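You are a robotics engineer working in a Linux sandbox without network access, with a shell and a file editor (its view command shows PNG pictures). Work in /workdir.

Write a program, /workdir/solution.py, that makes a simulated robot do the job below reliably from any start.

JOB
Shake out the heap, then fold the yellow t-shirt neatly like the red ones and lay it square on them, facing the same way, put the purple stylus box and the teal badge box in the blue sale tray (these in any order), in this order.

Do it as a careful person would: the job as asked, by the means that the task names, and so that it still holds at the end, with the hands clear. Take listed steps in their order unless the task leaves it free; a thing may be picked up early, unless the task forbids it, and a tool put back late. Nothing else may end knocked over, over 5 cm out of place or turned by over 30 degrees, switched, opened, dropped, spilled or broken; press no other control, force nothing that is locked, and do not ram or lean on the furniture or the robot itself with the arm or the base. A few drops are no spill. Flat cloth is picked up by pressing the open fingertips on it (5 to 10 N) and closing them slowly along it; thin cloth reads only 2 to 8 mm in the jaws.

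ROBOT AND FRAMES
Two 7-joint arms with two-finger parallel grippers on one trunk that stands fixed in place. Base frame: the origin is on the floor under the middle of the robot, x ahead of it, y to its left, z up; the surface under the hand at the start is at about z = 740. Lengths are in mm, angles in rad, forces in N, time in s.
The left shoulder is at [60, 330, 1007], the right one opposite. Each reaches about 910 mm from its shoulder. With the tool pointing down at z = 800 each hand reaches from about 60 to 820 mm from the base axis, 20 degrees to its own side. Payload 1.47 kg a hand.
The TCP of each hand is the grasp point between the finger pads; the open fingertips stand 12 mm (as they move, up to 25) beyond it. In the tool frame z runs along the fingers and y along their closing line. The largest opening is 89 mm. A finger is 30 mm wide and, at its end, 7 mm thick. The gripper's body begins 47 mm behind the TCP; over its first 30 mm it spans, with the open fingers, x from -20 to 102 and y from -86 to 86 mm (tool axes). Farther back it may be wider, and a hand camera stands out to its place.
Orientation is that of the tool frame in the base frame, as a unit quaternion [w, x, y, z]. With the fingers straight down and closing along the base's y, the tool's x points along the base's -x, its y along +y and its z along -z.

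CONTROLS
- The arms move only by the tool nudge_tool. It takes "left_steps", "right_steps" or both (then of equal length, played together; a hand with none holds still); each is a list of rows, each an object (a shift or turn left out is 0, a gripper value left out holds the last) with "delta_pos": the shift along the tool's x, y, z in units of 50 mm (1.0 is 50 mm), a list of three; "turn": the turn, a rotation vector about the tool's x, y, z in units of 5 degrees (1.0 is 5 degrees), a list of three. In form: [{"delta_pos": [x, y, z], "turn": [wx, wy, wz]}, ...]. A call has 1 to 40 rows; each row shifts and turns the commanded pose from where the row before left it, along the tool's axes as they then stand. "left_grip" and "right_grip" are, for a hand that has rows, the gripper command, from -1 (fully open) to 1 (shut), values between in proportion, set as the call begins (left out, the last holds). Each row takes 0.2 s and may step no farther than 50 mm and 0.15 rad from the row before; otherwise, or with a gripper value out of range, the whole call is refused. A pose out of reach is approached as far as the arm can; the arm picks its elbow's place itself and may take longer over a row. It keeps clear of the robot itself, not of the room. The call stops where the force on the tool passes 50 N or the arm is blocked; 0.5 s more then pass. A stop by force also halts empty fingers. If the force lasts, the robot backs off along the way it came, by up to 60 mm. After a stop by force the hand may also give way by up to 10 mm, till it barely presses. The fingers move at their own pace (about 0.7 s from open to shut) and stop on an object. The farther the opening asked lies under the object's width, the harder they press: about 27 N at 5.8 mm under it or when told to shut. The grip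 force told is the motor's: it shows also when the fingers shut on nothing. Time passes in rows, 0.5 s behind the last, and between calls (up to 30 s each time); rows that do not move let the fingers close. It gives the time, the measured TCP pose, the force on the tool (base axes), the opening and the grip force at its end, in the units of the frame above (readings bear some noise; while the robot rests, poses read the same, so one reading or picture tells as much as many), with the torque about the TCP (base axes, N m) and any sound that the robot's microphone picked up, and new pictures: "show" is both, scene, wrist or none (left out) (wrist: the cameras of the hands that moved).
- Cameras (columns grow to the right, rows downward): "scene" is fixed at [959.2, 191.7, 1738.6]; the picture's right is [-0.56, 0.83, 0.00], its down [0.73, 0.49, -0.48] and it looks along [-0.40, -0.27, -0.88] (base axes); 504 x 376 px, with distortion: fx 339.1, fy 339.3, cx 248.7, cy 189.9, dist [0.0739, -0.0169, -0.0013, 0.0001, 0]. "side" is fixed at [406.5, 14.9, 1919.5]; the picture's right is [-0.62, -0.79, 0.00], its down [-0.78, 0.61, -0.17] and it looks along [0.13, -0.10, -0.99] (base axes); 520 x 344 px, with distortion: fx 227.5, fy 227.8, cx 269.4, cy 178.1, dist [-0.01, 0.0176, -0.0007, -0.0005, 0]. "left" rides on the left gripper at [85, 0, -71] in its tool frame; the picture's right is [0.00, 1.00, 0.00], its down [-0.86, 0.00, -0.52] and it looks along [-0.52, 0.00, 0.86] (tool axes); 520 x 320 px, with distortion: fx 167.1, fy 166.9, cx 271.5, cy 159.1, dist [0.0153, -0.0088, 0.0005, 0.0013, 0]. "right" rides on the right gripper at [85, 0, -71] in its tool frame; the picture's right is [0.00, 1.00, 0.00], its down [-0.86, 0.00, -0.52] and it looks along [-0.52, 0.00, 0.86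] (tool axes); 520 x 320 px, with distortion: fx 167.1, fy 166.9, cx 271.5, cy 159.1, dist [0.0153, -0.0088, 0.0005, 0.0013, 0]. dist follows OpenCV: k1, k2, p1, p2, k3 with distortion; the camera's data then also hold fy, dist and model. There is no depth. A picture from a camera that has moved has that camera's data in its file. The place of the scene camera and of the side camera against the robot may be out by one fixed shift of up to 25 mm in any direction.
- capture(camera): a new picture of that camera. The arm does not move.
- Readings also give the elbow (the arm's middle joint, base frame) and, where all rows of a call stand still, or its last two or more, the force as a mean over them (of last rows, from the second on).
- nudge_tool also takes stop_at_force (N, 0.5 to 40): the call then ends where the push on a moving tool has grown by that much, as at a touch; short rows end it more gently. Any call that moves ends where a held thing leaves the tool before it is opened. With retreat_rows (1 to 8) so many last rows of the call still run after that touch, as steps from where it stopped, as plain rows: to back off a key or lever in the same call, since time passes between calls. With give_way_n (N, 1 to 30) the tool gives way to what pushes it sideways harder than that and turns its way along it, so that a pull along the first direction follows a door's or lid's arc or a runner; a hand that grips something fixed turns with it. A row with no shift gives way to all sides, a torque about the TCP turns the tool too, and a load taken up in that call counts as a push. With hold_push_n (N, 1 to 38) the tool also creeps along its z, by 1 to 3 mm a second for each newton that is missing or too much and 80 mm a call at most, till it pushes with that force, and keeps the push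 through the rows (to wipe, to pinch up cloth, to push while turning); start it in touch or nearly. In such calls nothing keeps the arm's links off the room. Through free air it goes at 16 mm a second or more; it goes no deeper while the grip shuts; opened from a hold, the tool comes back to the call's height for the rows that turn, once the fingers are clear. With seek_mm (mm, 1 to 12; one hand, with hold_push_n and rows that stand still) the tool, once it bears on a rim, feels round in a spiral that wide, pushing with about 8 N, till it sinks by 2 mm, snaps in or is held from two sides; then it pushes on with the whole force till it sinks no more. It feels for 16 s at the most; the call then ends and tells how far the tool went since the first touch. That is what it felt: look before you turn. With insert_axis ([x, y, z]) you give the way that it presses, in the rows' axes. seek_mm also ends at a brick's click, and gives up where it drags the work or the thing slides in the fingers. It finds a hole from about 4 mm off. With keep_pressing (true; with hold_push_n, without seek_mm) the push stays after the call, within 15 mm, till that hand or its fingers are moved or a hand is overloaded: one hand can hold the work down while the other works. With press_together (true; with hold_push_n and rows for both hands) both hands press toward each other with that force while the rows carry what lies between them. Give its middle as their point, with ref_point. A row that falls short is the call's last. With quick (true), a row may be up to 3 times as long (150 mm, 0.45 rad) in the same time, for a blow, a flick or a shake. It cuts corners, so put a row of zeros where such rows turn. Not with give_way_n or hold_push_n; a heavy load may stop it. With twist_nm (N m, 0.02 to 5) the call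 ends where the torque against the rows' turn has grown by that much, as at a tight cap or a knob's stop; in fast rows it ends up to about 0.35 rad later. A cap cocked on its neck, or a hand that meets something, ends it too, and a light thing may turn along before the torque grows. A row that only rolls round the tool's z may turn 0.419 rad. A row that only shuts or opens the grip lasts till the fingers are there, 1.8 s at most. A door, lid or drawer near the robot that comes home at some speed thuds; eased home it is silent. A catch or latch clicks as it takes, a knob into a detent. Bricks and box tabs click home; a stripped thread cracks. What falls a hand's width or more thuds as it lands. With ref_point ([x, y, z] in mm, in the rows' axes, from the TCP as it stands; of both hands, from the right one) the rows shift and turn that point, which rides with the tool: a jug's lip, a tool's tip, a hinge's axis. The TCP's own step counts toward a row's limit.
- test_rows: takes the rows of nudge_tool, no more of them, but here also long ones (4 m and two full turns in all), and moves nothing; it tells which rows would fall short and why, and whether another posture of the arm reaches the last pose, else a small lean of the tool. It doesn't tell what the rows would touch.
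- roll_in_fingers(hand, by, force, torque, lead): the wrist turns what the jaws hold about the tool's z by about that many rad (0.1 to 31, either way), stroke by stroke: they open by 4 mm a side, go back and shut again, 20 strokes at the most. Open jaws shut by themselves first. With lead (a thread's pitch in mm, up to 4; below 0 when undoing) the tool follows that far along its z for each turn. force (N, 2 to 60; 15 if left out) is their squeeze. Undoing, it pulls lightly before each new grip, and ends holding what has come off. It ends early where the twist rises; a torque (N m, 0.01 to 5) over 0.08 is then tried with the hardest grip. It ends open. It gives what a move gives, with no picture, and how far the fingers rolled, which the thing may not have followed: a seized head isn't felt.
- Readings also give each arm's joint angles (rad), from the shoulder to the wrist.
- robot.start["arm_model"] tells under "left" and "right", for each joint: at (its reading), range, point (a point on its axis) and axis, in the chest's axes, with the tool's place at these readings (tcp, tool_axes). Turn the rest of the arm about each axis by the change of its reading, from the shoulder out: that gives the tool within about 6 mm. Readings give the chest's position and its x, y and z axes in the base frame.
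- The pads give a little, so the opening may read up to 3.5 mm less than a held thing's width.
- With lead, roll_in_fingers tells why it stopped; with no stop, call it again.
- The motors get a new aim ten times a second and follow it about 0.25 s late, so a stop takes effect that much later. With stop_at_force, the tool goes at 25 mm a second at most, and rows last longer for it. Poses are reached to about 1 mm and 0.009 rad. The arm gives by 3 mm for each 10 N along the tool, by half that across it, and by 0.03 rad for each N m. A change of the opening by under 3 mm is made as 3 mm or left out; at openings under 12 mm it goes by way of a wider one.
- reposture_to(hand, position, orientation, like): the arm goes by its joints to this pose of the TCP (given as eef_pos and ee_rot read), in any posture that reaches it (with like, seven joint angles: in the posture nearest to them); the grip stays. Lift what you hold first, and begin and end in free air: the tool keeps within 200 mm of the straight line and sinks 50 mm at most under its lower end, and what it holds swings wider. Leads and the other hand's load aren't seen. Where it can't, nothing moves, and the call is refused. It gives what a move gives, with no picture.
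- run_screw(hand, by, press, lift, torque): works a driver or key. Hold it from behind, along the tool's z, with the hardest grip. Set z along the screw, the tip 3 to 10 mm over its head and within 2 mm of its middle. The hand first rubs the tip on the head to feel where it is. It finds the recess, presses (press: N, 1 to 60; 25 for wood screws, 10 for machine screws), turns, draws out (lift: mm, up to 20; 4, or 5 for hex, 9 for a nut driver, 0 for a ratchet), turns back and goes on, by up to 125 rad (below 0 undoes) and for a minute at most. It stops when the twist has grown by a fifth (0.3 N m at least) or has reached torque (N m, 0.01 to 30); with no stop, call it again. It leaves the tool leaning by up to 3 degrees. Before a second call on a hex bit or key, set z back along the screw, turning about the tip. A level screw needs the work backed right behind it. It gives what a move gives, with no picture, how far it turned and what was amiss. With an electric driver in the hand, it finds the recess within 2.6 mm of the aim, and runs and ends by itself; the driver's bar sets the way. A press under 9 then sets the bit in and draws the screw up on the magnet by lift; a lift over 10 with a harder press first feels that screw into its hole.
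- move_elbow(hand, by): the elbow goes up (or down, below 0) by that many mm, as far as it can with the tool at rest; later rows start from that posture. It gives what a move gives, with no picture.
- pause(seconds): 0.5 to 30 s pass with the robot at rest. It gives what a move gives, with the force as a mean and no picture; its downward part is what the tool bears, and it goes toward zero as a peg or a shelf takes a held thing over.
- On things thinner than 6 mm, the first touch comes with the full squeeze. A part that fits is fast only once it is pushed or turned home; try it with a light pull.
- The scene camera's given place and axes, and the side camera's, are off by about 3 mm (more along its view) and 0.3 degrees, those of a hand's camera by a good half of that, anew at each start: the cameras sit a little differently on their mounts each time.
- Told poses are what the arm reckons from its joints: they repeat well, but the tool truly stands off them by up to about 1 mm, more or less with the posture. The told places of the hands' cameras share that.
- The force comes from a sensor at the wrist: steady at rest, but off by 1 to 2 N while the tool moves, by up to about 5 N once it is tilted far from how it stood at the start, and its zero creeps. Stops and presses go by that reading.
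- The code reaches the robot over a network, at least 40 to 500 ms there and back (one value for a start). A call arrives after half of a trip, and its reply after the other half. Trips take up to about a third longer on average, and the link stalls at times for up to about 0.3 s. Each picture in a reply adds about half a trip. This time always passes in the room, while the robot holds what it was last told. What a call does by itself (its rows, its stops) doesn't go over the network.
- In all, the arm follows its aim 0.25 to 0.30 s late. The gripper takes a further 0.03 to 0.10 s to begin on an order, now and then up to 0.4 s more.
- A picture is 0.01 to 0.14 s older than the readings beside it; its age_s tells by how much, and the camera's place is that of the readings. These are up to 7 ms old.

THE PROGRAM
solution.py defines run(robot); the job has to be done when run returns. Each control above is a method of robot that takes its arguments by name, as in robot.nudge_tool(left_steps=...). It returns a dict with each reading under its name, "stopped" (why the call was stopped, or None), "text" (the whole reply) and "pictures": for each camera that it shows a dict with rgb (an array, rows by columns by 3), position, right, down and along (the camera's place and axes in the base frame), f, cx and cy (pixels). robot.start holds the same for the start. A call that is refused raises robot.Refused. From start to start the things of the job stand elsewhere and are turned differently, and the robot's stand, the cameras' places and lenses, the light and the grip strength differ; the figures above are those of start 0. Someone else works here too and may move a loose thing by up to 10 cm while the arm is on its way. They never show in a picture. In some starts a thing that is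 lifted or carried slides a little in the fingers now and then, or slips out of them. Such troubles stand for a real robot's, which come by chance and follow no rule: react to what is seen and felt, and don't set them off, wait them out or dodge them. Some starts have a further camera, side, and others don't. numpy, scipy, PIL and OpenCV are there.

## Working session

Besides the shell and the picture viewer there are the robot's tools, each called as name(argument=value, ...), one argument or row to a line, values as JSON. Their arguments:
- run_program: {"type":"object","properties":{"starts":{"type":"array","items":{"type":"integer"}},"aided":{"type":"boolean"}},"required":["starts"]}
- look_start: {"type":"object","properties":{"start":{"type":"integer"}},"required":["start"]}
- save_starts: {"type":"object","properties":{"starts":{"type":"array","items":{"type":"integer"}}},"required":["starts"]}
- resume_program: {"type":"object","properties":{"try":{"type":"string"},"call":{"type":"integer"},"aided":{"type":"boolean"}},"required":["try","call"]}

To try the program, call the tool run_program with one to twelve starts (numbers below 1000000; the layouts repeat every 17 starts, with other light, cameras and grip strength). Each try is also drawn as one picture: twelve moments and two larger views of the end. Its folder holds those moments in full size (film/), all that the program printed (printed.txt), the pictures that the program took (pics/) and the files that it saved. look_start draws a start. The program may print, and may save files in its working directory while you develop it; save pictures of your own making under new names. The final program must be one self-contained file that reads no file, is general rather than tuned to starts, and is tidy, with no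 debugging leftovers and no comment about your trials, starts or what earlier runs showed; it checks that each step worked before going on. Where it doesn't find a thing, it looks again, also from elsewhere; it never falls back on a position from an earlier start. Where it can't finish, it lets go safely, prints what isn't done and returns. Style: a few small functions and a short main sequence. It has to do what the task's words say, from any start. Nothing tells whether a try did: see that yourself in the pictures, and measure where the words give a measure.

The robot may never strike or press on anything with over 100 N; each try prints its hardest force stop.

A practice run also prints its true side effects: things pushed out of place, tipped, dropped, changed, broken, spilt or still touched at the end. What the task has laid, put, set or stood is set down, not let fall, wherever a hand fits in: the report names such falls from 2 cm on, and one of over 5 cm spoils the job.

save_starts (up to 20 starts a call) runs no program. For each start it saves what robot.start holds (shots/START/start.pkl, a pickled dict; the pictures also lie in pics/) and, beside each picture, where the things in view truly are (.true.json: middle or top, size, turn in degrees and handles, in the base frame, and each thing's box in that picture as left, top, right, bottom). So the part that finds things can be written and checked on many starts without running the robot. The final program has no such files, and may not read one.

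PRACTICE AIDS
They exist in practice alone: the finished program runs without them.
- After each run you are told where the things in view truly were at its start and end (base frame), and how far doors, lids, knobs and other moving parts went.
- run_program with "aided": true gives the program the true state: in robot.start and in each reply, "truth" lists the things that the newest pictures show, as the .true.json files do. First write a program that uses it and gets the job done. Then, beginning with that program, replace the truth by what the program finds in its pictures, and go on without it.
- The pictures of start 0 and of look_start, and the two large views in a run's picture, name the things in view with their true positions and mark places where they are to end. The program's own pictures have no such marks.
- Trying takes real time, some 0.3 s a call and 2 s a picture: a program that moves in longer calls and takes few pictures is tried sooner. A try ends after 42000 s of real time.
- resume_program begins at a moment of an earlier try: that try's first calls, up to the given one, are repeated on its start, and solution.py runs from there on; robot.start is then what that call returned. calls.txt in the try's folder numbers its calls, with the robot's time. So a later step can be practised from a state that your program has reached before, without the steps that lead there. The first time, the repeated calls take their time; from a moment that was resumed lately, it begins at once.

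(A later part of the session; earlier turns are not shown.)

```bash
cd /workdir; sed -n 1,520p solution.py
```

```text
"""Shakes out a t-shirt, folds it, lays it on the pile of red ones and puts two boxes in the sale tray.

Lengths are in mm and angles in degrees, in the base frame. A hand's pose is (x, y, z, heading, tilt):
the place of its shut fingertips, the direction in which its camera stands out (the jaws close across
it), and how far the fingers swing toward that direction.
"""
import contextlib
import itertools

import cv2
import numpy as np
from scipy import ndimage, optimize
from scipy.spatial.transform import Rotation

HANDS = ("left", "right")
SIDE = {"left": 1, "right": -1}
SHOULDER = {hand: np.array([60.0, 330.0 * SIDE[hand], 1007.0]) for hand in HANDS}
TABLE = 740.0
JAWS = 89.0
FINGERTIP = 25.0
WRIST_RANGE = 158.0
PILE_HEIGHT = 41.0
TRAY_RIM = 37.0
MOST_MOVES = 32
FOLDED_WIDTH, FOLDED_LENGTH = 207.0, 234.0


class Trouble(Exception):
    """A step that could not be done."""


# ---------------------------------------------------------------- plane geometry

def unit(v):
    return v / np.linalg.norm(v, axis=-1, keepdims=True)


def bearing(v):
    return np.degrees(np.arctan2(v[1], v[0]))


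def toward(angle):
    return np.array([np.cos(np.radians(angle)), np.sin(np.radians(angle))])


def wrap(angle, period=360.0):
    return (angle + period / 2) % period - period / 2


def across(v):
    return np.array([-v[1], v[0]])


def distance(a, b):
    return np.linalg.norm(np.subtract(a, b), axis=-1)


# ---------------------------------------------------------------- arms

def pose(point, height, heading, tilt=0.0):
    return np.array([point[0], point[1], TABLE + height, heading, tilt])


def raised(at, rise):
    return at + [0, 0, rise, 0, 0]


def outward(hand, point):
    """The heading at which the wrist is in the middle of its range."""
    return bearing((point[..., :2] - SHOULDER[hand][:2]).T)


def overreach(hand, tips, fingers):
    """How far the wrist would be beyond its easy reach."""
    wrist = tips - 272 * fingers - SHOULDER[hand]
    along = (wrist * fingers).sum(-1)
    aside = np.sqrt(np.maximum((wrist ** 2).sum(-1) - along ** 2, 0))
    return np.hypot(along, aside - 76) - 618


def frames(hand, poses):
    """TCP places and rotations of poses; the tool turns no farther than the wrist can, and leans outward as far as its reach needs."""
    tips, out = poses[:, :3], outward(hand, poses)
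    headings = np.clip(poses[:, 3], out - WRIST_RANGE, out + WRIST_RANGE)
    upright = Rotation.from_euler("ZXY", np.c_[headings, np.full(len(poses), 180), poses[:, 4]], degrees=True)
    axis = unit(np.cross(tips - SHOULDER[hand], [0, 0, 1]))
    fingers = upright.apply([0, 0, 1])
    lean = np.zeros(len(poses))
    for _ in range(40):
        leaning = Rotation.from_rotvec(axis * lean[:, None]).apply(fingers)
        excess = np.maximum(overreach(hand, tips, leaning) - 22 * lean, 0)
        if excess.max() < 0.5:
            break
        lean = np.minimum(lean + excess / 400, 1.4)
    rotations = Rotation.from_rotvec(axis * lean[:, None]) * upright
    return tips - FINGERTIP * rotations.apply([0, 0, 1]), rotations


class Arms:
    """Moves the hands through poses and keeps the last readings."""

    def __init__(self, robot):
        self.robot, self.reply = robot, robot.start
        self.pose, self.aim = {}, {}
        for hand in HANDS:
            self.unwind(hand)

    def unwind(self, hand):
        """Brings an arm, by its joints, to a posture with every joint near the middle of its range."""
        rest = pose([450, SHOULDER[hand][1]], 285, 0)
        self.reply = self.robot.reposture_to(hand=hand, position=raised(rest, FINGERTIP)[:3].tolist(),
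                                             orientation=[0, 1, 0, 0], like=[0, -0.3, 0, 2.11, 0, 1.33, 0])
        self.pose[hand], self.aim[hand] = rest, self.measured(hand)

    def twisted(self, hand):
        joints = self.reply[hand + "_joint angles"]
        return max(abs(joints[2]), abs(joints[4])) > 1.4 or joints[5] < 0

    def measured(self, hand):
        return np.array(self.reply[hand + "_eef_pos"], float), Rotation.from_quat(np.roll(self.reply[hand + "_ee_rot"], -1))

    def tip(self, hand):
        place, rotation = self.measured(hand)
        return place + rotation.apply([0, 0, FINGERTIP])

    def width(self, hand):
        return self.reply[hand + "_width"]

    def force(self, hand):
        return np.array(self.reply[hand + "_wrist_force"])

    def shifted(self, hand, dx=0.0, dy=0.0, dz=0.0):
        return self.pose[hand] + [dx, dy, dz, 0, 0]

    def timed(self, paths, speeds):
        """Cuts paths of equally many poses into rows of 0.2 s that are played together."""
        paths = {hand: np.atleast_2d(path) for hand, path in paths.items()}
        share = np.linspace(0, 1, 17)
        rows = {hand: [] for hand in paths}
        for k, speed in enumerate(np.broadcast_to(speeds, max(map(len, paths.values())))):
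            ends = {hand: (path[k - 1] if k else self.pose[hand], path[k]) for hand, path in paths.items()}
            cost = np.full(len(share) - 1, 1e-6)
            for hand, (a, b) in ends.items():
                places, rotations = frames(hand, a + share[:, None] * (b - a))
                turns = (rotations[:-1].inv() * rotations[1:]).magnitude()
                cost = np.max([cost, distance(places[1:], places[:-1]) / (0.2 * speed), turns / min(0.36, speed / 800 + 0.08)], 0)
            spent = np.r_[0, np.cumsum(cost)]
            marks = np.interp(np.linspace(0, spent[-1], int(spent[-1] + 0.97) + 1 + (spent[-1] < 0.03))[1:], spent, share)
            for hand, (a, b) in ends.items():
                rows[hand].extend(a + marks[:, None] * (b - a))
        return {hand: np.array(poses) for hand, poses in rows.items()}

    def steps(self, rows):
        """Poses as the robot's rows: shifts and turns in the tool's own axes."""
        call = {}
        for hand, poses in rows.items():
            places, rotations = frames(hand, poses)
            before = Rotation.concatenate([self.aim[hand][1], rotations])[:-1].inv()
            shifts = before.apply(np.diff(np.vstack([self.aim[hand][0], places]), axis=0)) / 50
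            turns = (before * rotations).as_rotvec(degrees=True) / 5
            call[hand + "_steps"] = [{"delta_pos": s.round(6).tolist(), "turn": t.round(6).tolist()} for s, t in zip(shifts, turns)]
        return call

    def play(self, rows, opening, options):
        """One call of the robot. Tells whether the hands got to their last poses."""
        call = self.steps(rows)
        quick = any(np.linalg.norm(row["delta_pos"]) > 0.998 or np.linalg.norm(row["turn"]) > 1.71 for steps in call.values() for row in steps)
        if opening is not None:
            call.update({hand + "_grip": 1 - 2 * opening / JAWS for hand in rows})
        try:
            self.reply = self.robot.nudge_tool(quick=quick, **call, **options)
        except self.robot.Refused:
            return False
        arrived = True
        for hand, poses in rows.items():
            places, rotations = frames(hand, poses[-1:])
            if not self.reply["stopped"] and distance(places[0], self.measured(hand)[0]) < 15:
                self.pose[hand], self.aim[hand] = poses[-1], (places[0], rotations[0])
            else:
                passed = np.vstack([self.pose[hand], poses])
                nearest = passed[distance(passed[:, :3], self.tip(hand)).argmin()]
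                self.pose[hand], self.aim[hand] = np.r_[self.tip(hand), nearest[3:]], self.measured(hand)
                arrived = False
        return arrived

    def attempt(self, paths, speed=500, opening=None, **options):
        """Takes each hand through its poses, at one speed (mm/s) or one for each leg. Tells whether it got there."""
        rows = self.timed(paths, speed)
        return all(self.play({hand: poses[first:first + 40] for hand, poses in rows.items()}, opening, options)
                   for first in range(0, max(map(len, rows.values())), 40))

    def move(self, paths, speed=500, opening=None, **options):
        if not self.attempt(paths, speed, opening, **options):
            raise Trouble("an arm was held up: " + (self.reply["stopped"] or "it fell short"))


def clear_hands(arms, hands=HANDS):
    """Opens and lifts the hands and takes each to its own side."""
    for hand in hands:
        up = arms.shifted(hand, dz=max(0, TABLE + 220 - arms.pose[hand][2]))
        arms.attempt({hand: [arms.pose[hand]] * 2 + [up]}, [100, 100, 300], np.clip(arms.width(hand) + 12, 60, JAWS))
    for hand in hands:
        with contextlib.suppress(arms.robot.Refused):
            arms.unwind(hand)


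# ---------------------------------------------------------------- pictures

def project(picture, points):
    """The pixels at which a camera sees points; those behind it or far aside land outside the picture."""
    rays = points - np.asarray(picture["position"])
    depth = np.maximum(rays @ np.asarray(picture["along"]), 1e-3)
    x, y = rays @ np.asarray(picture["right"]) / depth, rays @ np.asarray(picture["down"]) / depth
    k1, k2, p1, p2, k3 = picture.get("dist", [0] * 5)
    r2 = np.minimum(x * x + y * y, 4)
    gain = 1 + r2 * (k1 + r2 * (k2 + r2 * k3))
    u = picture["f"] * (x * gain + 2 * p1 * x * y + p2 * (r2 + 2 * x * x)) + picture["cx"]
    v = picture.get("fy", picture["f"]) * (y * gain + p1 * (r2 + 2 * y * y) + 2 * p2 * x * y) + picture["cy"]
    return np.where((r2 < 4)[..., None], np.stack([u, v], -1), -99).astype(np.float32)


def hand_mask(picture, opening):
    """The pixels of a hand camera that its own gripper covers."""
    mask = np.zeros(picture["rgb"].shape[:2], np.uint8)
    camera = dict(picture, position=[85, 0, -71], right=[0, 1, 0], down=[-0.856, 0, -0.517], along=[-0.517, 0, 0.856])
    inner, end = opening / 2 - 3, FINGERTIP + 3 - 13 * (opening / JAWS) ** 2.6
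    for side in (-1, 1):
        for section in ([(inner, end), (inner + 14, end), (inner, -22), (inner + 27, -22)],
                        [(inner, -18), (inner + 30, -18), (10, -47), (inner + 45, -47)]):
            corners = np.array([[x, side * y, z] for x in (-18, 18) for y, z in section])
            cv2.fillConvexPoly(mask, cv2.convexHull(project(camera, corners).astype(np.int32)), 1)
    mask[int(picture["cy"] + 0.68 * picture["f"]):] = 1
    return mask


class Plan:
    """A square patch of a level plane as a picture: rows run along x and columns along y."""

    def __init__(self, middle, size, height, step=2.0):
        self.origin, self.step = np.asarray(middle, float)[:2] - size / 2, step
        ticks = np.arange(0, size, step)
        self.x, self.y = np.meshgrid(self.origin[0] + ticks, self.origin[1] + ticks, indexing="ij")
        self.points = np.dstack([self.x, self.y, np.full_like(self.x, TABLE + height)])

    def view(self, picture):
        """The picture as seen from straight above, and which of it the camera saw."""
        pixels = project(picture, self.points)
        return (cv2.remap(picture["rgb"], pixels, None, cv2.INTER_LINEAR, borderMode=cv2.BORDER_REPLICATE),
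                ndimage.binary_erosion(cv2.remap(1 - picture["covered"], pixels, None, cv2.INTER_NEAREST)))

    def cells(self, points):
        return (np.asarray(points) - self.origin) / self.step

    def sample(self, image, points):
        return ndimage.map_coordinates(image, np.moveaxis(self.cells(points), -1, 0), order=1, mode="nearest")

    def outline(self, mask):
        contours = cv2.findContours(mask.astype(np.uint8), cv2.RETR_EXTERNAL, cv2.CHAIN_APPROX_NONE)[0]
        return max(contours, key=cv2.contourArea)[:, 0, ::-1] * self.step + self.origin


def developed(picture, opening):
    """A hand camera's picture in which the grey table top has 1 in each colour, with the pixels that the gripper covers."""
    picture = dict(picture, rgb=picture["rgb"].astype(np.float32) + 1, covered=hand_mask(picture, opening))
    plan = Plan(picture["position"], 900, 0, 5.0)
    rgb, seen = plan.view(picture)
    grey = seen & (np.abs(plan.x - 550) < 210) & (rgb.min(-1) > np.maximum(0.68 * rgb.max(-1), 60))
    return dict(picture, rgb=picture["rgb"] / (np.median(rgb[grey], 0) if grey.any() else 150))


def photograph(arms, poses):
    """Lifts the hands, takes them to poses, open, and gives the pictures of their cameras.

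    Arms that are held up go one by one, and an arm that has wound itself up is unwound.
    """
    lifted = {hand: raised(arms.pose[hand], max(0, min(at[2], TABLE + 200) - arms.pose[hand][2])) for hand, at in poses.items()}
    if not arms.attempt({hand: [lifted[hand], at, at] for hand, at in poses.items()}, 600, JAWS, show="wrist"):
        for hand in sorted(poses, key=lambda hand: arms.pose[hand][0]):
            if not arms.attempt({hand: poses[hand]}, 250):
                arms.unwind(hand)
        arms.move(poses, 250, JAWS, show="wrist")
    pictures = [developed(arms.reply["pictures"][hand], arms.width(hand)) for hand in poses]
    for hand in filter(arms.twisted, poses):
        arms.unwind(hand)
    return pictures


def look_down(arms, hand, point, height):
    """A picture of what lies around a point. Near the robot the camera looks back, as else the elbow would swing out into the room."""
    tilt = np.clip((point[0] - 323) / 10, 0, 25)
    camera = max(point[0], 323) - (height - 40) * np.tan(np.radians(tilt - 15))
    ahead, up = 85 * toward(tilt) + 96 * toward(tilt + 90)
    return photograph(arms, {hand: pose([camera - ahead, point[1]], height - up, 0, tilt)})[0]


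def largest(mask, reach=1):
    """The biggest patch of a mask, taking as one what lies within reach cells."""
    labels = ndimage.label(ndimage.binary_dilation(mask, iterations=reach))[0]
    return mask & (labels == np.bincount(labels[mask], minlength=1).argmax())


class Sight:
    """The yellow shirt as it lies: its mask, print and outline, where it runs out of view, and how far each point of the table is outside it."""

    def __init__(self, pictures, middle, size, height):
        self.plan = plan = Plan(middle, size, height)
        self.views = [plan.view(picture) for picture in pictures]
        seen = np.array([seen for _, seen in self.views])
        r, g, b = np.moveaxis([rgb for rgb, _ in self.views], -1, 0)

        def agreed(masks):
            return np.where(seen, masks, True).all(0) & seen.any(0)

        glaring = (b < 0.75 * r) & (g - b > 0.7 * (r - b)) & (g < 1.05 * r) & (g > 1)
        core = largest(ndimage.binary_opening(agreed((b < 0.44 * r) & (g > 0.62 * r) | glaring), iterations=2), 4)
        if core.sum() * plan.step ** 2 < 5000:
            raise Trouble("the yellow shirt is not in sight")
        hull = cv2.fillConvexPoly(np.zeros(core.shape, np.uint8), cv2.convexHull(np.argwhere(core)[:, ::-1]), 1) > 0
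        tinted = agreed(b < 0.78 * r) & hull
        self.ink = ndimage.binary_opening(tinted & agreed((b > 0.45 * r) & (r < 1) | (g < 0.6 * r)), iterations=3)
        cloth = agreed((b < 0.52 * r) & (g > 0.56 * r) | glaring) & ndimage.binary_dilation(hull, iterations=3)
        printed = tinted & ndimage.binary_dilation(self.ink, iterations=6)
        self.mask = largest(ndimage.binary_fill_holes(ndimage.binary_closing(cloth | printed, iterations=2)), 4)
        self.outline = plan.outline(self.mask)
        self.hidden = plan.points[ndimage.binary_dilation(self.mask, iterations=2) & ~seen.any(0)][:, :2]
        self.middle = plan.points[self.mask][:, :2].mean(0)
        self.outside = plan.step * (ndimage.distance_transform_edt(~self.mask) - ndimage.distance_transform_edt(self.mask) + np.where(self.mask, 0.5, -0.5))

    def gap(self, points):
        return self.plan.sample(self.outside, points)

    def bluntness(self, radius):
        """For each point of the outline, how much of a disc around it is cloth."""
        disc = cv2.getStructuringElement(cv2.MORPH_ELLIPSE, (2 * round(radius / self.plan.step) + 1,) * 2).astype(np.float32)
        return self.plan.sample(cv2.filter2D(self.mask.astype(np.float32), -1, disc / disc.sum()), self.outline)

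    def corners(self):
        share = self.bluntness(36)
        return self.outline[(share < 0.39) & (share == ndimage.minimum_filter1d(share, 25, mode="wrap"))]

    def tip(self, scores):
        """The point of the outline with the best score in mm; a sharp one has the advantage, as it is likelier a true corner."""
        return self.outline[(scores - 130 * self.bluntness(22)).argmax()]

    def nearest(self, point):
        return self.tip(-distance(self.outline, point))

    def farthest(self, point):
        return self.tip(distance(self.outline, point))

    def inward(self, point, radius):
        """The direction from a point of the outline into the cloth."""
        near = self.mask & (distance(self.plan.points[..., :2], point) < radius)
        return unit(self.plan.points[near][:, :2].mean(0) - point)



# ---------------------------------------------------------------- the shirt's shape

# The cut of one half of the shirt, as (across, up from the hem).
HEM, ARMPIT, CUFF_LOW, CUFF_TOP, NECK, NAPE = np.array([(174, 0), (172, 287), (226, 264), (272, 362), (52, 467), (0, 453)], float)
CUT = np.array([HEM, ARMPIT, CUFF_LOW, CUFF_TOP, NECK, NAPE] + [p * [-1, 1] for p in (NECK, CUFF_TOP, CUFF_LOW, ARMPIT, HEM)])
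PRINT = np.array([0.0, 317.0])


def border(polygon, step=8.0):
    """Evenly spaced points along a polygon, and the outward direction at each."""
    points, normals = [], []
    for a, b in zip(polygon, np.roll(polygon, -1, 0)):
        count = max(1, round(distance(a, b) / step))
        points.extend(a + (np.arange(count)[:, None] + 0.5) / count * (b - a))
        normals.extend([-across(unit(b - a))] * count)
    return np.array(points), np.array(normals)


EDGE, NORMALS = border(CUT)


class Frame:
    """A place of the cut on the table: where the middle of its hem is, and the bearing from there to its collar."""

    def __init__(self, sight, origin, angle):
        self.sight, self.origin, self.angle = sight, origin, angle

    @property
    def axes(self):
        return np.array([toward(self.angle + 90), toward(self.angle)])

    def at(self, points):
        return self.origin + np.asarray(points) @ self.axes

    def local(self, points):
        return (np.asarray(points) - self.origin) @ self.axes.T

    def extreme(self, direction, around, radius):
        """Of the outline near a point of the cut, the point that lies farthest in a direction; all in the cut's frame."""
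        outline = self.local(self.sight.outline)
        gaps = distance(outline, around)
        near = outline[gaps < max(radius, gaps.min() + 5)]
        return near[(near @ direction).argmax()]

    def flank(self, side, low, high):
        """How far from the middle line the outline runs on one side, between two levels of the cut."""
        u, v = (self.local(self.sight.outline) * [side, 1]).T
        between = (u > 0) & (v > low) & (v < high)
        if not between.any():
            raise Trouble("the shirt is no longer where it was laid")
        return np.median(u[between])

    def matches(self, points, normals):
        """For points of an edge, how well the outline follows it there, from 0 to 1."""
        inner, on, outer = (self.sight.gap(self.at(points + offset * normals)) for offset in (-6, 0, 6))
        return np.exp(-(on / 11) ** 2) * np.clip((outer - inner) / 12, 0, 1) ** 2

    def ink(self):
        return self.local(self.sight.plan.points[self.sight.ink][:, :2])

    def shows_print(self):
        return (distance(self.ink(), PRINT) < 85).sum() > 400

    def face_up(self):
        """Whether the print shows in its place, and not merely on a part that is folded over."""
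        return self.shows_print() and self.sight.gap(self.at([PRINT + [0, 60]]))[0] < 0

    def cuff(self, side):
        """The outermost point of a sleeve, as (out from the middle line, up from the hem)."""
        return self.extreme([side, 0], [230 * side, 330], 110) * [side, 1]

    def hem_corner(self, side):
        return self.extreme([side, -1], HEM * side, 35)

    def hem_length(self):
        """It is short where a corner is tucked under or front and back have rolled against each other."""
        return distance(self.hem_corner(-1), self.hem_corner(1))


def find_hem(sight):
    """The frame of the straightest edge that has the hem's length, a square corner at each end and the body behind it, if there is one."""
    best, found = 0.55, None
    for a, b in itertools.permutations(sight.corners(), 2):
        half = distance(a, b) / 2
        if -32 < half - HEM[0] < 10:
            frame, edge = Frame(sight, (a + b) / 2, bearing(b - a) + 90), np.linspace([-0.85 * half, 0], [0.85 * half, 0], 30)
            beside, within = (np.array([[(side * u, v) for v in range(20, 140, 15)] for side in (-1, 1)]) for u in (half + 28, half - 55))
            bulge = np.clip(-np.median(sight.gap(frame.at(edge))), -6, 16)
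            score = (frame.matches(edge - [0, bulge], np.array([0, -1])).mean() * (sight.gap(frame.at(within)) < 0).mean(1).min()
                     * (sight.gap(frame.at(beside)) > 0).mean())
            u, v = frame.ink().T
            if score > best and ((v < 180) | (np.abs(u) > 130) & (v < 260)).sum() < 300:
                best, found = score, frame
    return found


def fit_shirt(guess, part=slice(None)):
    """Shifts a frame till the cut, or a part of its edge, follows the outline best."""
    def placed(change):
        return Frame(guess.sight, guess.origin + change[:2], guess.angle + change[2])

    best = optimize.minimize(lambda change: -placed(change).matches(EDGE[part], NORMALS[part]).mean(), np.zeros(3), method="Nelder-Mead",
                             options=dict(initial_simplex=np.vstack([np.zeros(3), np.diag([8, 8, 2])]), xatol=0.2, fatol=0.001))
    return placed(best.x)


def lies_flat(shirt, leniency):
    """Whether the outline follows the cut along both sides of the body and round the collar, and hem and sleeves are out."""
    matches = shirt.matches(EDGE, NORMALS)
    u, v = EDGE.T
    parts = (u > 160) & (v < 250), (u < -160) & (v < 250), (np.abs(u) < 110) & (v > 400)
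    return (all(matches[part].mean() > 0.45 - 0.15 * leniency for part in parts) and shirt.hem_length() > 320 - 15 * leniency
            and min(shirt.cuff(-1)[0], shirt.cuff(1)[0]) > 202 - 30 * leniency)

# ---------------------------------------------------------------- pile, tray and boxes

def red(r, g, b):
    return (g < 0.52 * r) & (b < 0.5 * r) & (b > 0.62 * g)


def blue(r, g, b):
    return (r < 0.72 * b) & (g < 0.82 * b) & (r < g)


def purple(r, g, b):
    return (g < 0.84 * b) & (g < 0.9 * r) & (r < 1.1 * b) & (b > 0.3)


def teal(r, g, b):
    return (r < 0.85 * g) & (np.abs(b - g) < 0.35 * (g - r)) & (g > 0.35)


BOXES = {"purple stylus box": (purple, 60, 40, 24), "teal badge box": (teal, 70, 40, 28)}


class Block:
    """The rectangle along which most of an outline runs; its axis is the side that points most nearly ahead."""

    def __init__(self, outline):
        self.middle, _, angle = cv2.minAreaRect(outline.astype(np.float32))
        self.angle = wrap(angle, 90)
        for _ in range(3):
            points = self.local(outline)
            reach = np.abs(points).max(0)
            edges, slopes = [], []
            for k, sign in ((0, -1), (0, 1), (1, -1), (1, 1)):
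                side = points[(sign * points[:, k] > 0) & (np.abs(points[:, 1 - k]) < 0.7 * reach[1 - k])]
                if len(side) < 4:
                    raise Trouble("what should be square has lost its shape")
                halves = [np.median(half, 0) for half in np.array_split(side[side[:, 1 - k].argsort()], 2)]
                edges.append(np.median(side[:, k]))
                slopes.append((2 * k - 1) * (halves[1] - halves[0])[k] / (halves[1] - halves[0])[1 - k])
            self.middle = self.at(np.mean(edges[:2]), np.mean(edges[2:]))
            self.angle += np.clip(np.degrees(np.mean(slopes[2:])), -4, 4)
        self.length, self.width = edges[1] - edges[0], edges[3] - edges[2]

    def at(self, ahead, left):
        return self.middle + ahead * toward(self.angle) + left * toward(self.angle + 90)

    def local(self, points):
        return (np.asarray(points) - self.middle) @ np.array([toward(self.angle), toward(self.angle + 90)]).T

    def beyond(self, points):
```

```bash
cd /workdir; sed -n 520,800p solution.py
```

```text
    def beyond(self, points):
        """How far points lie outside it."""
        return (np.abs(self.local(points)) - [self.length / 2, self.width / 2]).max(-1)


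def find_block(arms, hand, colour, height, sizes, guesses, name):
    """Looks down on one point after another for a block of a colour; one that is partly hidden gets a second look from over it."""
    for point in [*guesses, *half_of_table(hand)]:
        for _ in range(2):
            picture = look_down(arms, hand, point, 440)
            plan = Plan(picture["position"], 1000, height)
            rgb, seen = plan.view(picture)
            mask = largest(ndimage.binary_opening(colour(*np.moveaxis(rgb, -1, 0)) & seen, iterations=2))
            if mask.sum() * plan.step ** 2 < sizes[0] ** 2 / 3:
                break
            block = Block(plan.outline(mask))
            if seen[ndimage.binary_dilation(mask, iterations=2)].all() and sizes[0] < min(block.length, block.width) <= max(block.length, block.width) < sizes[1]:
                return block
            point = block.middle
    raise Trouble(f"the {name} is not in sight")


def find_box(picture, name):
    """The middle of a box's lid and the bearing of its long side. The lid has a band of colour beside a white label."""
    colour, length, width, height = BOXES[name]
    plan = Plan(picture["position"], 1000, height + 7)
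    rgb, seen = plan.view(picture)
    patch = largest(ndimage.binary_opening(colour(*np.moveaxis(rgb, -1, 0)) & seen), 4)
    if patch.sum() * plan.step ** 2 < 120:
        return None
    plan = Plan(plan.points[patch].mean(0), 170, height + 7, 1.0)
    rgb, seen = plan.view(picture)
    tinted = colour(*np.moveaxis(rgb, -1, 0)).astype(np.float32)
    bright = np.log(np.maximum(rgb[..., 2], 0.3))
    stencil = Plan([0, 0], 101, 0, 1.0)
    best = (0.0,)
    for angle in range(0, 360, 3):
        along, aside = (stencil.points[..., :2] @ toward(angle + turn) for turn in (0, 90))
        out = np.maximum(np.abs(along) - length / 2, np.abs(aside) - width / 2)
        band, label, rim, ring = (np.float32(part / part.sum()) for part in (
            (out < 0) & (aside > 0.08 * width), (out < 0) & (aside < 0.08 * width), (out < 0) & (out > -5), (out > 0) & (out < 6)))
        scores = cv2.matchTemplate(tinted, band - label, cv2.TM_CCORR) + cv2.matchTemplate(bright, (rim + label) / 2 - ring, cv2.TM_CCORR)
        best = max(best, (scores.max(), *np.unravel_index(scores.argmax(), scores.shape), angle))
    if best[0] < 0.4:
        return None
    middle = plan.origin + np.array(best[1:3]) + 50.5
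    return (middle, best[3]) if seen[distance(plan.points[..., :2], middle) < length / 2].all() else None


def half_of_table(hand):
    return [(x, y * SIDE[hand]) for x, y in ((440, 420), (680, 330), (340, 300), (400, 570), (720, 500), (560, 0))]


def find_pile(arms, guesses=()):
    return find_block(arms, "right", red, PILE_HEIGHT, (170, 290), guesses, "pile of red shirts")


def find_tray(arms):
    return find_block(arms, "left", blue, TRAY_RIM, (120, 200), [(650, 400)], "blue tray")


# ---------------------------------------------------------------- handling cloth

def heading_for(hand, point, heading, turn=0.0):
    """The heading, or its opposite, that leaves the wrist most room for a turn to come."""
    best = outward(hand, point) - turn / 2
    return best + wrap(heading - best, 180)


def tilted(point, height, heading, tilt):
    """The pose whose fingertips, tilted about the jaws' line, meet a point with their lower corners."""
    return pose(point + 8 * np.clip(tilt / 15, -1, 1) * toward(heading), height + 13 * abs(np.sin(np.radians(tilt))), heading, tilt)


def pinch_pose(hand, point, heading, height=0.0):
    """Both fingertips level on the cloth; a far point is reached by tilting, and by swinging the jaws as little as need be."""
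    out = outward(hand, point)
    off = wrap(heading - out, 180)
    swings = [heading - off + np.clip(off, -limit, limit) for limit in range(90, -1, -5)]
    choices = [(swung, tilt * np.sign(np.cos(np.radians(swung - out)))) for swung in swings for tilt in range(0, 27, 2)]
    for swung, tilt in choices + [(out, tilt) for tilt in range(28, 45, 2)]:
        at = tilted(point, height, swung, tilt)
        if overreach(hand, at[:3], np.r_[toward(swung) * np.sin(np.radians(tilt)), -np.cos(np.radians(tilt))]) < 0:
            return at
    raise Trouble("the cloth lies out of reach")


def tip_grip(hand, sight, point, turn=0.0):
    """The pose whose jaws straddle a tip of the outline."""
    inward = sight.inward(point, 24)
    return pinch_pose(hand, point + 14 * inward, heading_for(hand, point, bearing(inward), turn), 0.5)


def pinch(arms, grips, opening=44, above=120):
    """Presses the parted fingertips on the cloth and shuts them."""
    arms.move({hand: [raised(at, above), raised(at, 50), raised(at, 8), at] for hand, at in grips.items()}, [550, 400, 220, 60], opening)
    arms.move({hand: [at, raised(at, 12)] for hand, at in grips.items()}, 100, 0)
    check_cloth(arms, grips)


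def check_cloth(arms, hands):
    if any(arms.width(hand) < 0.8 for hand in hands):
        raise Trouble("the cloth is not in the fingers")


def carry(arms, stations, speed):
    """Takes the hands through stations, each a pose for every hand, and checks that they still hold the cloth."""
    arms.move({hand: [station[hand] for station in stations] for hand in stations[0]}, speed)
    check_cloth(arms, stations[0])


def release(arms, hands, ahead=0):
    """Opens the fingers and lifts them, drawing them out ahead so that no edge stays hooked on them."""
    arms.move({hand: [arms.pose[hand]] * 2 + [arms.shifted(hand, ahead, dz=12), arms.shifted(hand, ahead, dz=90)] for hand in hands}, [100, 100, 150, 350], 44)


def sweep_off(arms, sweeps):
    """Lets go of the cloth while each hand moves on by its sweep, so that what was pinched lies down flat."""
    arms.move({hand: [arms.shifted(hand, *18 * unit(sweep)), arms.shifted(hand, *sweep, 4), arms.shifted(hand, *1.15 * sweep, 90)] for hand, sweep in sweeps.items()},
              [45, 100, 350], 36)


def fold_over(arms, grips, direction, ways, opening=44):
    """Carries pinched cloth over in an arc and lays it down. Each hand's way is (length, height at its end, sweep, change of heading and tilt)."""
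    pinch(arms, grips, opening, 60)
    carry(arms, [{hand: grips[hand] + [*share * length * direction, rise + 0.36 * length * abs(np.sin(np.pi * share)) ** 0.8, *share * turn]
                  for hand, (length, rise, _, turn) in ways.items()} for share in np.linspace(0.2, 1, 5)], 220)
    sweep_off(arms, {hand: sweep * direction for hand, (_, _, sweep, _) in ways.items()})


class Line:
    """Two hands that hold the cloth at two points; the line runs from the right one to the left one."""

    def __init__(self, grips):
        self.grips = grips
        left, right = grips["left"][:2], grips["right"][:2]
        self.middle, self.span, self.angle = (left + right) / 2, distance(left, right), 90 + wrap(bearing(left - right) - 90)

    def at(self, x, y, height, angle=90.0):
        return {hand: pose([x, y] + SIDE[hand] * self.span / 2 * toward(angle), height, grip[3] + angle - self.angle) for hand, grip in self.grips.items()}

    def rising(self, x, y, height, angle=90.0):
        """Stations from where it was taken up to a place in the air."""
        start, end = np.r_[self.middle, 130, self.angle], np.array([x, y, height, angle])
        return [self.at(*(start + share * (end - start))) for share in np.linspace(0, 1, 4)]

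    def shaking(self, start, end, y, height):
        return [self.at(x, y, height - 130 * (k % 2)) for k, x in enumerate(np.linspace(start, end, 5))]


# ---------------------------------------------------------------- shaking out

class Room:
    """The free lane of the table between the pile and the tray: its near end, its middle and the line to fold on.

    On a table that stands far off, the lane begins right at the edge, so that its far end stays within reach.
    """

    def __init__(self, pile, tray):
        self.pile, self.tray = pile, tray
        clear_of_edge = pile.middle[0] - pile.length / 2 - 32
        self.near = np.clip(282, clear_of_edge - 32, clear_of_edge)
        self.lane = (pile.middle[1] + tray.middle[1]) / 2 + 10
        self.line = np.clip(0, pile.middle[1] + 395, tray.middle[1] - 295)

    def aside(self, hand):
        """A pose that leaves the lane to the other hand."""
        return pose([400, np.clip(self.lane + 470 * SIDE[hand], -480, 520)], 330, 0)

    def clear(self, points):
        """Whether the fingers can come down at points without meeting the pile or the tray."""
        return np.minimum(self.pile.beyond(points), self.tray.beyond(points)) > 30


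def lane_pictures(arms, room):
    return photograph(arms, {hand: pose([room.near + 210, room.line + 130 * SIDE[hand]], 385, 0, 18) for hand in HANDS})


def look_at_lane(arms, room, height=4):
    return Sight(lane_pictures(arms, room), [room.near + 300, room.lane], 1000, height)


def find_shirt(arms, room):
    """A sight of the whole shirt. To the pictures of the lane it adds one after another from over the parts that they leave in doubt."""
    pictures = lane_pictures(arms, room)
    places = [[room.near + x, room.lane + y] for x, y in ((490, -400), (500, -560), (560, -150), (560, 150), (250, -400), (250, 250), (100, 0))]
    for place in places:
        with contextlib.suppress(Trouble):
            sight = Sight(pictures, [room.near + 350, room.lane - 100], 1400, 4)
            if len(sight.hidden) < 30 and min(distance(picture["position"][:2], sight.middle) for picture in pictures) < 260:
                return sight
            place = (sight.middle + sight.hidden.mean(0)) / 2 if len(sight.hidden) else sight.middle
        arms.move({"left": room.aside("left")})
        pictures.append(look_down(arms, "right", [place[0], max(place[1], -520)], 480))
    raise Trouble("the yellow shirt is not in sight")


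def loose_end(room, sight):
    """The right hand's grip on the free tip that lies nearest to the lane, or on the shirt's middle if that lies on the pile."""
    if room.pile.beyond(sight.middle) < 0:
        return pinch_pose("right", room.pile.middle, 0, PILE_HEIGHT + 8)
    return tip_grip("right", sight, sight.tip(500 * room.clear(sight.outline) - distance(sight.outline, [room.near, room.lane])))


def trail(arms, room, sight):
    """The right hand lifts the shirt by one point, shakes it and trails it across the table. Gives the point's new place."""
    start, end = np.array([[room.near + 370, room.lane - 360], [room.near + 240, room.lane + 220]])
    grip = loose_end(room, sight)
    arms.move({"left": room.aside("left")})
    pinch(arms, {"right": grip}, 30, 170)
    heading = np.clip(grip[3], -45, 110)
    top = pose(start + [0, 40], 640, heading)
    low = raised(top, -140)
    poses = [raised(grip, 200), low, top, low, top, low, top, pose(start, 560, heading), pose(start + 0.85 * (end - start), 70, heading), pose(end, 14, heading)]
    carry(arms, [{"right": at} for at in poses], [400, 600] + [720] * 5 + [200, 420, 220])
    release(arms, ["right"])
    return end, False


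def spread(arms, room, sight, points):
    """Lifts the shirt by two tips, pulls it taut, shakes it and lays it toward the robot. Gives the first tip's new place."""
    tips = dict(zip(HANDS, points if points[0][1] > points[1][1] else points[::-1]))
    turn = wrap(90 - bearing(tips["left"] - tips["right"]))
    grips = {hand: tip_grip(hand, sight, tip, turn) for hand, tip in tips.items()}
    pinch(arms, grips, 40)
    line, x, y = Line(grips), room.near + 350, room.lane
    carry(arms, line.rising(x, y, 500), 550)
    line.span = 620
    arms.attempt(line.at(x, y, 500), 25, stop_at_force=2.5)
    taut = distance(arms.tip("left"), arms.tip("right"))
    line.span = taut - 22
    far = min(x + 180, 780)
    stations = line.shaking(x, far, y, 560) + [line.at(far, y, 480)]
    line.span = min(taut - 32, 490)
    carry(arms, stations + [line.at(x + 85, y, 310), line.at(x - 195, y, 50), line.at(x - 270, y, 8)], [700] * 5 + [130, 300, 330, 220])
    release(arms, HANDS)
    return arms.pose["left" if tips["left"] is points[0] else "right"][:2], True


def next_pair(sight, hem, held, by_both):
    """The two tips to spread the shirt by.

    These are the one that hung lowest and the one that was taken last; the shoulders, which lets a tucked hem hang out;
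    or, with nothing to go by, the two that lie farthest apart.
    """
    if hem:
        return [sight.nearest(hem.at([175 * side, 408])) for side in (-1, 1)]
    kept = sight.farthest(sight.middle) if held is None else sight.nearest(1.4 * held - 0.4 * sight.middle)
    return [sight.tip(sight.outline[:, 0]) if by_both else sight.farthest(kept), kept]


def hem_grips(hem, way, turn):
    """Grips just inside the hem's corners; way is the side of the cut that the left hand takes."""
    grips = {}
    for hand in HANDS:
        side = way * SIDE[hand]
        point = hem.at(hem.hem_corner(side) + [-19 * side, 6])
        grips[hand] = pinch_pose(hand, point, heading_for(hand, point, hem.angle + 90, turn), 0)
    return grips


def lay_from_hem(arms, room, grips):
    """Shakes the shirt by its hem and lays it away from the robot."""
    pinch(arms, grips)
    line, x, y = Line(grips), room.near, room.line
    stations = line.rising(x + 200, y, 520)
    line.span = min(line.span + 22, 318)
    stations += line.shaking(x + 170, x - 10, y, 590) + [line.at(x - 15, y, 505), line.at(x + 42, y, 420), line.at(x + 424, y, 40)]
    line.span -= 5
    carry(arms, stations + [line.at(x + 455, y, 10), line.at(x + 455, y, 3)], [550] * 4 + [700] * 5 + [110, 200, 280, 150, 50])
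    release(arms, HANDS, 26)


def turn_hem(arms, room, grips, angle):
    """Lays the hem down fore and aft, so that the hands can take its corners the other way round."""
    pinch(arms, grips)
    line, x, way = Line(grips), 510, np.sign(90 - angle)
    line.span = min(line.span, 314)
    y = np.clip(20 * way, room.lane - 120, room.lane + 120)
    carry(arms, line.rising(x, y - 170 * way, 500, angle) + [line.at(x, y - 190 * way, 200, angle), line.at(x, y - 25 * way, 35, angle), line.at(x, y, 3, angle)],
          [500] * 4 + [350, 280, 100])
```

```bash
cd /workdir; sed -n 800,1060p solution.py
```

```text
          [500] * 4 + [350, 280, 100])
    release(arms, HANDS)


def work_from_hem(arms, room, hem, face_down):
    """Lays the shirt out face down by its hem; where the hands would have to cross for that, it only turns it. Tells which it did."""
    way = -1 if face_down else 1
    turn = wrap(90 - 90 * way - hem.angle)
    if abs(turn) < 115:
        lay_from_hem(arms, room, hem_grips(hem, way, turn))
        return "laid"
    angle = 0 if (turn > 0 if abs(turn) < 160 else room.lane < 0) else 180
    turn_hem(arms, room, hem_grips(hem, -way, wrap(turn + 180) + angle - 90), angle)
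    return "turned"


def ready_to_fold(shirt, room, leniency):
    placed = abs(wrap(shirt.angle - 180)) < 10 and distance(shirt.at(NECK * [0, 1]), [room.near + 15, room.line]) < 50
    return placed and lies_flat(shirt, leniency) and not shirt.shows_print()


def shake_out(arms, room):
    """Works the shirt open till it lies flat on its face with the collar toward the robot.

    What hangs lowest is a corner, so each spread gives a better pair of points for the next, till the whole hem shows.
    Then it is laid out by hem and shoulders in turn. Where that leads nowhere, it is trailed and begun afresh.
    """
    last, moves, failures = (None, False), [], 0
    for count in range(MOST_MOVES):
        sight = find_shirt(arms, room)
        hem, before = find_hem(sight), moves[-1] if moves else None
        if hem and before == "laid" and ready_to_fold(fit_shirt(hem), room, count / MOST_MOVES):
            return fit_shirt(hem)
        if hem and hem.hem_length() < 325 and set(moves) <= {"spread"} and len(moves) < 5:
            hem = None
        pair = next_pair(sight, hem, *last)
        hopeful = failures < 2 and abs(sight.middle[1] - room.lane) < 260 and moves.count("laid") < 4 and len(moves) < 14
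        try:
            if hopeful and hem and (before != "laid" or hem.face_up()):
                moves.append(work_from_hem(arms, room, hem, before == "turned" or not hem.face_up()))
                last = None, False
            elif hopeful and distance(*pair) > 200 and room.clear(pair).all():
                last = spread(arms, room, sight, pair)
                moves.append("spread")
            else:
                last, moves = trail(arms, room, sight), []
            failures = 0
        except Trouble:
            failures += 1
            last = last if lay_down(arms, room) else (None, False)
    raise Trouble("the shirt could not be spread out flat")


def lay_down(arms, room):
    """Lets go of the cloth; a hand that has lifted it brings it down in the lane first. Tells whether the cloth stayed where it was."""
    lifted = [hand for hand in HANDS if 0.8 < arms.width(hand) < 20 and arms.pose[hand][2] > TABLE + 90]
    clear_hands(arms, [hand for hand in HANDS if hand not in lifted])
    if lifted:
        span = min(240, distance(arms.tip("left"), arms.tip("right")))
        spots = {hand: np.array([room.near + 250, room.lane + span / 2 * SIDE[hand]]) for hand in lifted}
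        arms.attempt({hand: [pose(spot + [120, 0], arms.pose[hand][2] - TABLE, arms.pose[hand][3]), pose(spot, 40, arms.pose[hand][3])]
                      for hand, spot in spots.items()}, 300)
        clear_hands(arms, lifted)
    return not lifted


# ---------------------------------------------------------------- folding and stacking

def side_of(hand):
    """The side of the cut that lies toward a hand when the collar is toward the robot."""
    return -SIDE[hand]


def fold_side(arms, shirt, far, crease):
    """Folds one side onto the back along a line of the cut: one hand takes the hem's corner, the other the sleeve."""
    near, side, ahead = HANDS[far == "left"], side_of(far), wrap(shirt.angle - 180)
    level = shirt.extreme([side, -2], HEM * side, 45)[1]
    corner = np.array([shirt.flank(side, level + 25, level + 70) - 6, level + 22])
    u, v = shirt.cuff(side)
    sleeve = np.array([min(u - 16, 222), np.clip(v, 330, 362)])
    grips = {far: pinch_pose(far, shirt.at(corner * [side, 1]), ahead), near: tilted(shirt.at(sleeve * [side, 1]), 0.5, ahead + 45 * SIDE[far], 26)}
    ways = {far: (2 * (corner[0] - crease) - 22, 9, 36, np.zeros(2)), near: (2 * (sleeve[0] - crease) - 76, 11, 72, np.array([0, -14]))}
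    fold_over(arms, grips, -side * shirt.axes[0], ways)


def fold_in_half(arms, sight, strip):
    """Folds the hem end over onto the collar end; the hands come upright on the way."""
    outline, grips, ways = strip.local(sight.outline), {}, {}
    for hand in HANDS:
        inset, heading = (strip.width / 2 - 30) * SIDE[hand], strip.angle + 90 * SIDE[hand]
        end = np.median(outline[(outline[:, 0] > 0) & (np.abs(outline[:, 1] - inset) < 15), 0])
        grips[hand] = pinch_pose(hand, strip.at(end - 7, inset), heading, 1)
        ways[hand] = strip.length, TABLE + 24 - grips[hand][2], 36, [heading, 0] - grips[hand][3:]
    fold_over(arms, grips, -toward(strip.angle), ways, 50)


def squared(sight, length, leeway, step):
    """The block that the shirt makes, if it has the size that it should and nothing sticks out by more than the leeway."""
    block = Block(sight.outline)
    if abs(block.width - FOLDED_WIDTH) > 24 or abs(block.length - length) > leeway or block.beyond(sight.outline).max() > leeway:
        raise Trouble(f"the shirt is not square after {step}")
    return block


def fold(arms, room, shirt):
    """Folds the shirt that lies on its face: both sides, then in half. Gives the block that it then makes."""
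    fold_side(arms, shirt, "right", FOLDED_WIDTH / 2 + 9)
    shirt = fit_shirt(Frame(look_at_lane(arms, room), shirt.origin, shirt.angle), EDGE[:, 0] < 60)
    if max(shirt.flank(1, level, level + 60) for level in range(10, 380, 60)) > FOLDED_WIDTH / 2 + 40:
        raise Trouble("the shirt's side did not fold in")
    fold_side(arms, shirt, "left", np.clip(FOLDED_WIDTH - shirt.flank(1, 250, 420), 92, 112))
    sight = look_at_lane(arms, room, 8)
    fold_in_half(arms, sight, squared(sight, NAPE[1] + 8, 26, "folding its sides"))
    return squared(look_at_lane(arms, room, 12), FOLDED_LENGTH, 42, "folding it in half")


def stack(arms, pack, pile):
    """Lifts the folded shirt by its far edge and rolls it down onto the pile, toward the robot, which turns it face up."""
    inset, edge = pack.width / 2 - 28, pack.length / 2

    def station(block, ahead, height):
        return {hand: tilted(block.at(ahead, inset * SIDE[hand]), height, block.angle - 90, 28 * (hand == "left")) for hand in HANDS}

    pinch(arms, station(pack, edge - 7, 1), 50)
    start, hang = pile.length / 2 + 14, FOLDED_LENGTH
    top = PILE_HEIGHT + hang + 40
    carry(arms, [station(pack, edge - 60, 125), station(pack, edge - 150, hang + 20), station(pack, edge - 150, top)]
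          + [station(pile, start, top)] * 3, [220, 250, 250, 300, 300, 300])
    carry(arms, [station(pile, start - hang * back, PILE_HEIGHT + hang * up) for back, up in ((0.0, 1.0), (0.37, 0.70), (0.70, 0.35), (0.88, 0.08))],
          [120, 170, 170, 130])
    sweep_off(arms, {hand: -34 * toward(pile.angle) for hand in HANDS})


def check_stack(arms, room):
    """Looks whether the shirt is still square and face up, and its four edges are over those of the pile."""
    arms.move({"left": [arms.shifted("left", dz=60), room.aside("left")]})
    pile = room.pile
    sight = Sight([look_down(arms, "right", pile.middle, 440)], pile.middle, 600, PILE_HEIGHT + 22)
    pack = squared(sight, FOLDED_LENGTH, 15, "laying it on the pile")
    outline, (rgb, seen) = pile.local(sight.outline), sight.views[0]
    misses = np.array([outline.max(0), -outline.min(0)]) - [FOLDED_LENGTH / 2 + 4, FOLDED_WIDTH / 2 + 6]
    bare = red(*np.moveaxis(rgb, -1, 0)) & seen & ~sight.mask & (pile.beyond(sight.plan.points[..., :2]) < 60)
    askew = np.abs(misses).max() > 18 or abs(pack.angle - pile.angle) > 7 or ndimage.binary_erosion(bare, iterations=5).any()
    if askew or sight.ink.sum() < 400:
        raise Trouble("the shirt does not lie square and face up on the pile")


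def put_shirt_away(arms):
    """Shakes out, folds and stacks the shirt; if that does not come out neat, it starts again from the shaking."""
    room = Room(find_pile(arms), find_tray(arms))
    for tries_left in (3, 2, 1, 0):
        shirt = shake_out(arms, room)
        try:
            pack = fold(arms, room, shirt)
            room = Room(find_pile(arms, [room.pile.middle]), room.tray)
            stack(arms, pack, room.pile)
            return check_stack(arms, room)
        except Trouble:
            lay_down(arms, room)
            if not tries_left:
                raise

# ---------------------------------------------------------------- boxes

def locate_box(arms, name, guesses=()):
    """Looks down on one point after another till the box shows."""
    for point in [*guesses, *half_of_table("left")]:
        found = find_box(look_down(arms, "left", point, 400), name)
        if found is not None:
            return found
    raise Trouble(f"the {name} is not in sight")


def box_grip(name, middle, angle, tray):
    """The heading and span of a grip across the box, or along it where a finger would come too near the tray."""
    _, length, width, _ = BOXES[name]
    fingers = [middle + side * (width / 2 + 25) * toward(angle + 90) + end * 15 * toward(angle) for side in (-1, 1) for end in (-1, 1)]
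    heading, span = (angle, width) if tray.beyond(fingers).min() > 8 else (angle + 90, length)
    return heading_for("left", middle, heading), span


def touch_down(arms, hand, at, force=4):
    """Lowers a hand from above a pose till it meets something. Gives the fingertips' height there."""
    arms.attempt({hand: at}, 25, stop_at_force=force)
    return arms.tip(hand)[2] - TABLE


def pick_box(arms, name, middle, angle, tray):
    """Takes a box from above. Gives the jaws' span on it."""
    heading, span = box_grip(name, middle, angle, tray)
    found = find_box(photograph(arms, {"left": pose(middle, 110, heading)})[0], name)
    if found is None or distance(found[0], middle) > 40:
        raise Trouble(f"the {name} is no longer where it was")
    middle, angle = found
    heading, span = box_grip(name, middle, angle, tray)
    arms.move({"left": [pose(middle, 70, heading), pose(middle, 48, heading)]}, [400, 150], min(span + 28, JAWS))
    if touch_down(arms, "left", pose(middle, 13, heading)) > 17:
        raise Trouble(f"a finger met something beside the {name}")
    arms.move({"left": [arms.pose["left"]] * 3 + [pose(middle, 40, heading), pose(middle, 63, heading)]}, [100, 100, 100, 120, 200], span - 5)
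    check_box(arms, name, span)
    return span


def check_box(arms, name, span):
    if abs(arms.width("left") - span) > 4.4 or arms.reply["left_grasp_force"] < 5:
        raise Trouble(f"the {name} is not in the hand")


def place_box(arms, name, span, tray, side):
    """Sets the box down in one half of the tray, with its long side along the tray's axis."""
    slot = tray.at(0, 33 * side)
    heading = heading_for("left", slot, tray.angle + (90 if span == BOXES[name][1] else 0))
    arms.move({"left": [pose(slot, 63, heading), pose(slot, 56, heading)]}, [200, 60])
    check_box(arms, name, span)
    if touch_down(arms, "left", pose(slot, 12, heading), 3) > 36:
        raise Trouble(f"the {name} met something above the tray's floor")
    arms.move({"left": [arms.pose["left"]] * 2 + [pose(slot, 60, heading), pose(slot, 120, heading)]}, [100, 100, 120, 400], span + 10)


def put_aside(arms, tray):
    """Frees the left hand; a box that it holds is set down on the table beside the tray."""
    heading = arms.pose["left"][3]
    if arms.width("left") > 15 and arms.reply["left_grasp_force"] > 5:
        spot = [450, tray.middle[1] - 220]
        arms.attempt({"left": [pose(arms.pose["left"], 90, heading), pose(spot, 90, heading), pose(spot, 45, heading)]}, 200)
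        touch_down(arms, "left", pose(spot, 2, heading), 3)
    arms.attempt({"left": [arms.pose["left"]] * 2 + [pose(arms.pose["left"], 130, heading)]}, [100, 100, 200], min(arms.width("left") + 12, JAWS))


def sell_box(arms, name, side):
    """Puts a box in the tray and looks whether it is there; if not, it starts again from where the box is now."""
    guesses = []
    for tries_left in range(5, -1, -1):
        tray = find_tray(arms)
        middle, angle = locate_box(arms, name, guesses)
        if tray.beyond(middle) < -25:
            return
        if tries_left:
            try:
                place_box(arms, name, pick_box(arms, name, middle, angle, tray), tray, side)
                guesses = [tray.middle]
            except Trouble:
                put_aside(arms, tray)
    raise Trouble("it did not stay in the hand or in the tray")


# ---------------------------------------------------------------- the job

def run(robot):
    arms = Arms(robot)
    steps = [("shaking out, folding and stacking the yellow t-shirt", put_shirt_away, ())]
    steps += [(f"putting the {name} in the tray", sell_box, (name, side)) for name, side in zip(BOXES, (-1, 1))]
    for title, step, details in steps:
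        try:
            step(arms, *details)
        except (Trouble, robot.Refused) as trouble:
            print(f"Not done: {title} ({trouble})")
            clear_hands(arms)
```

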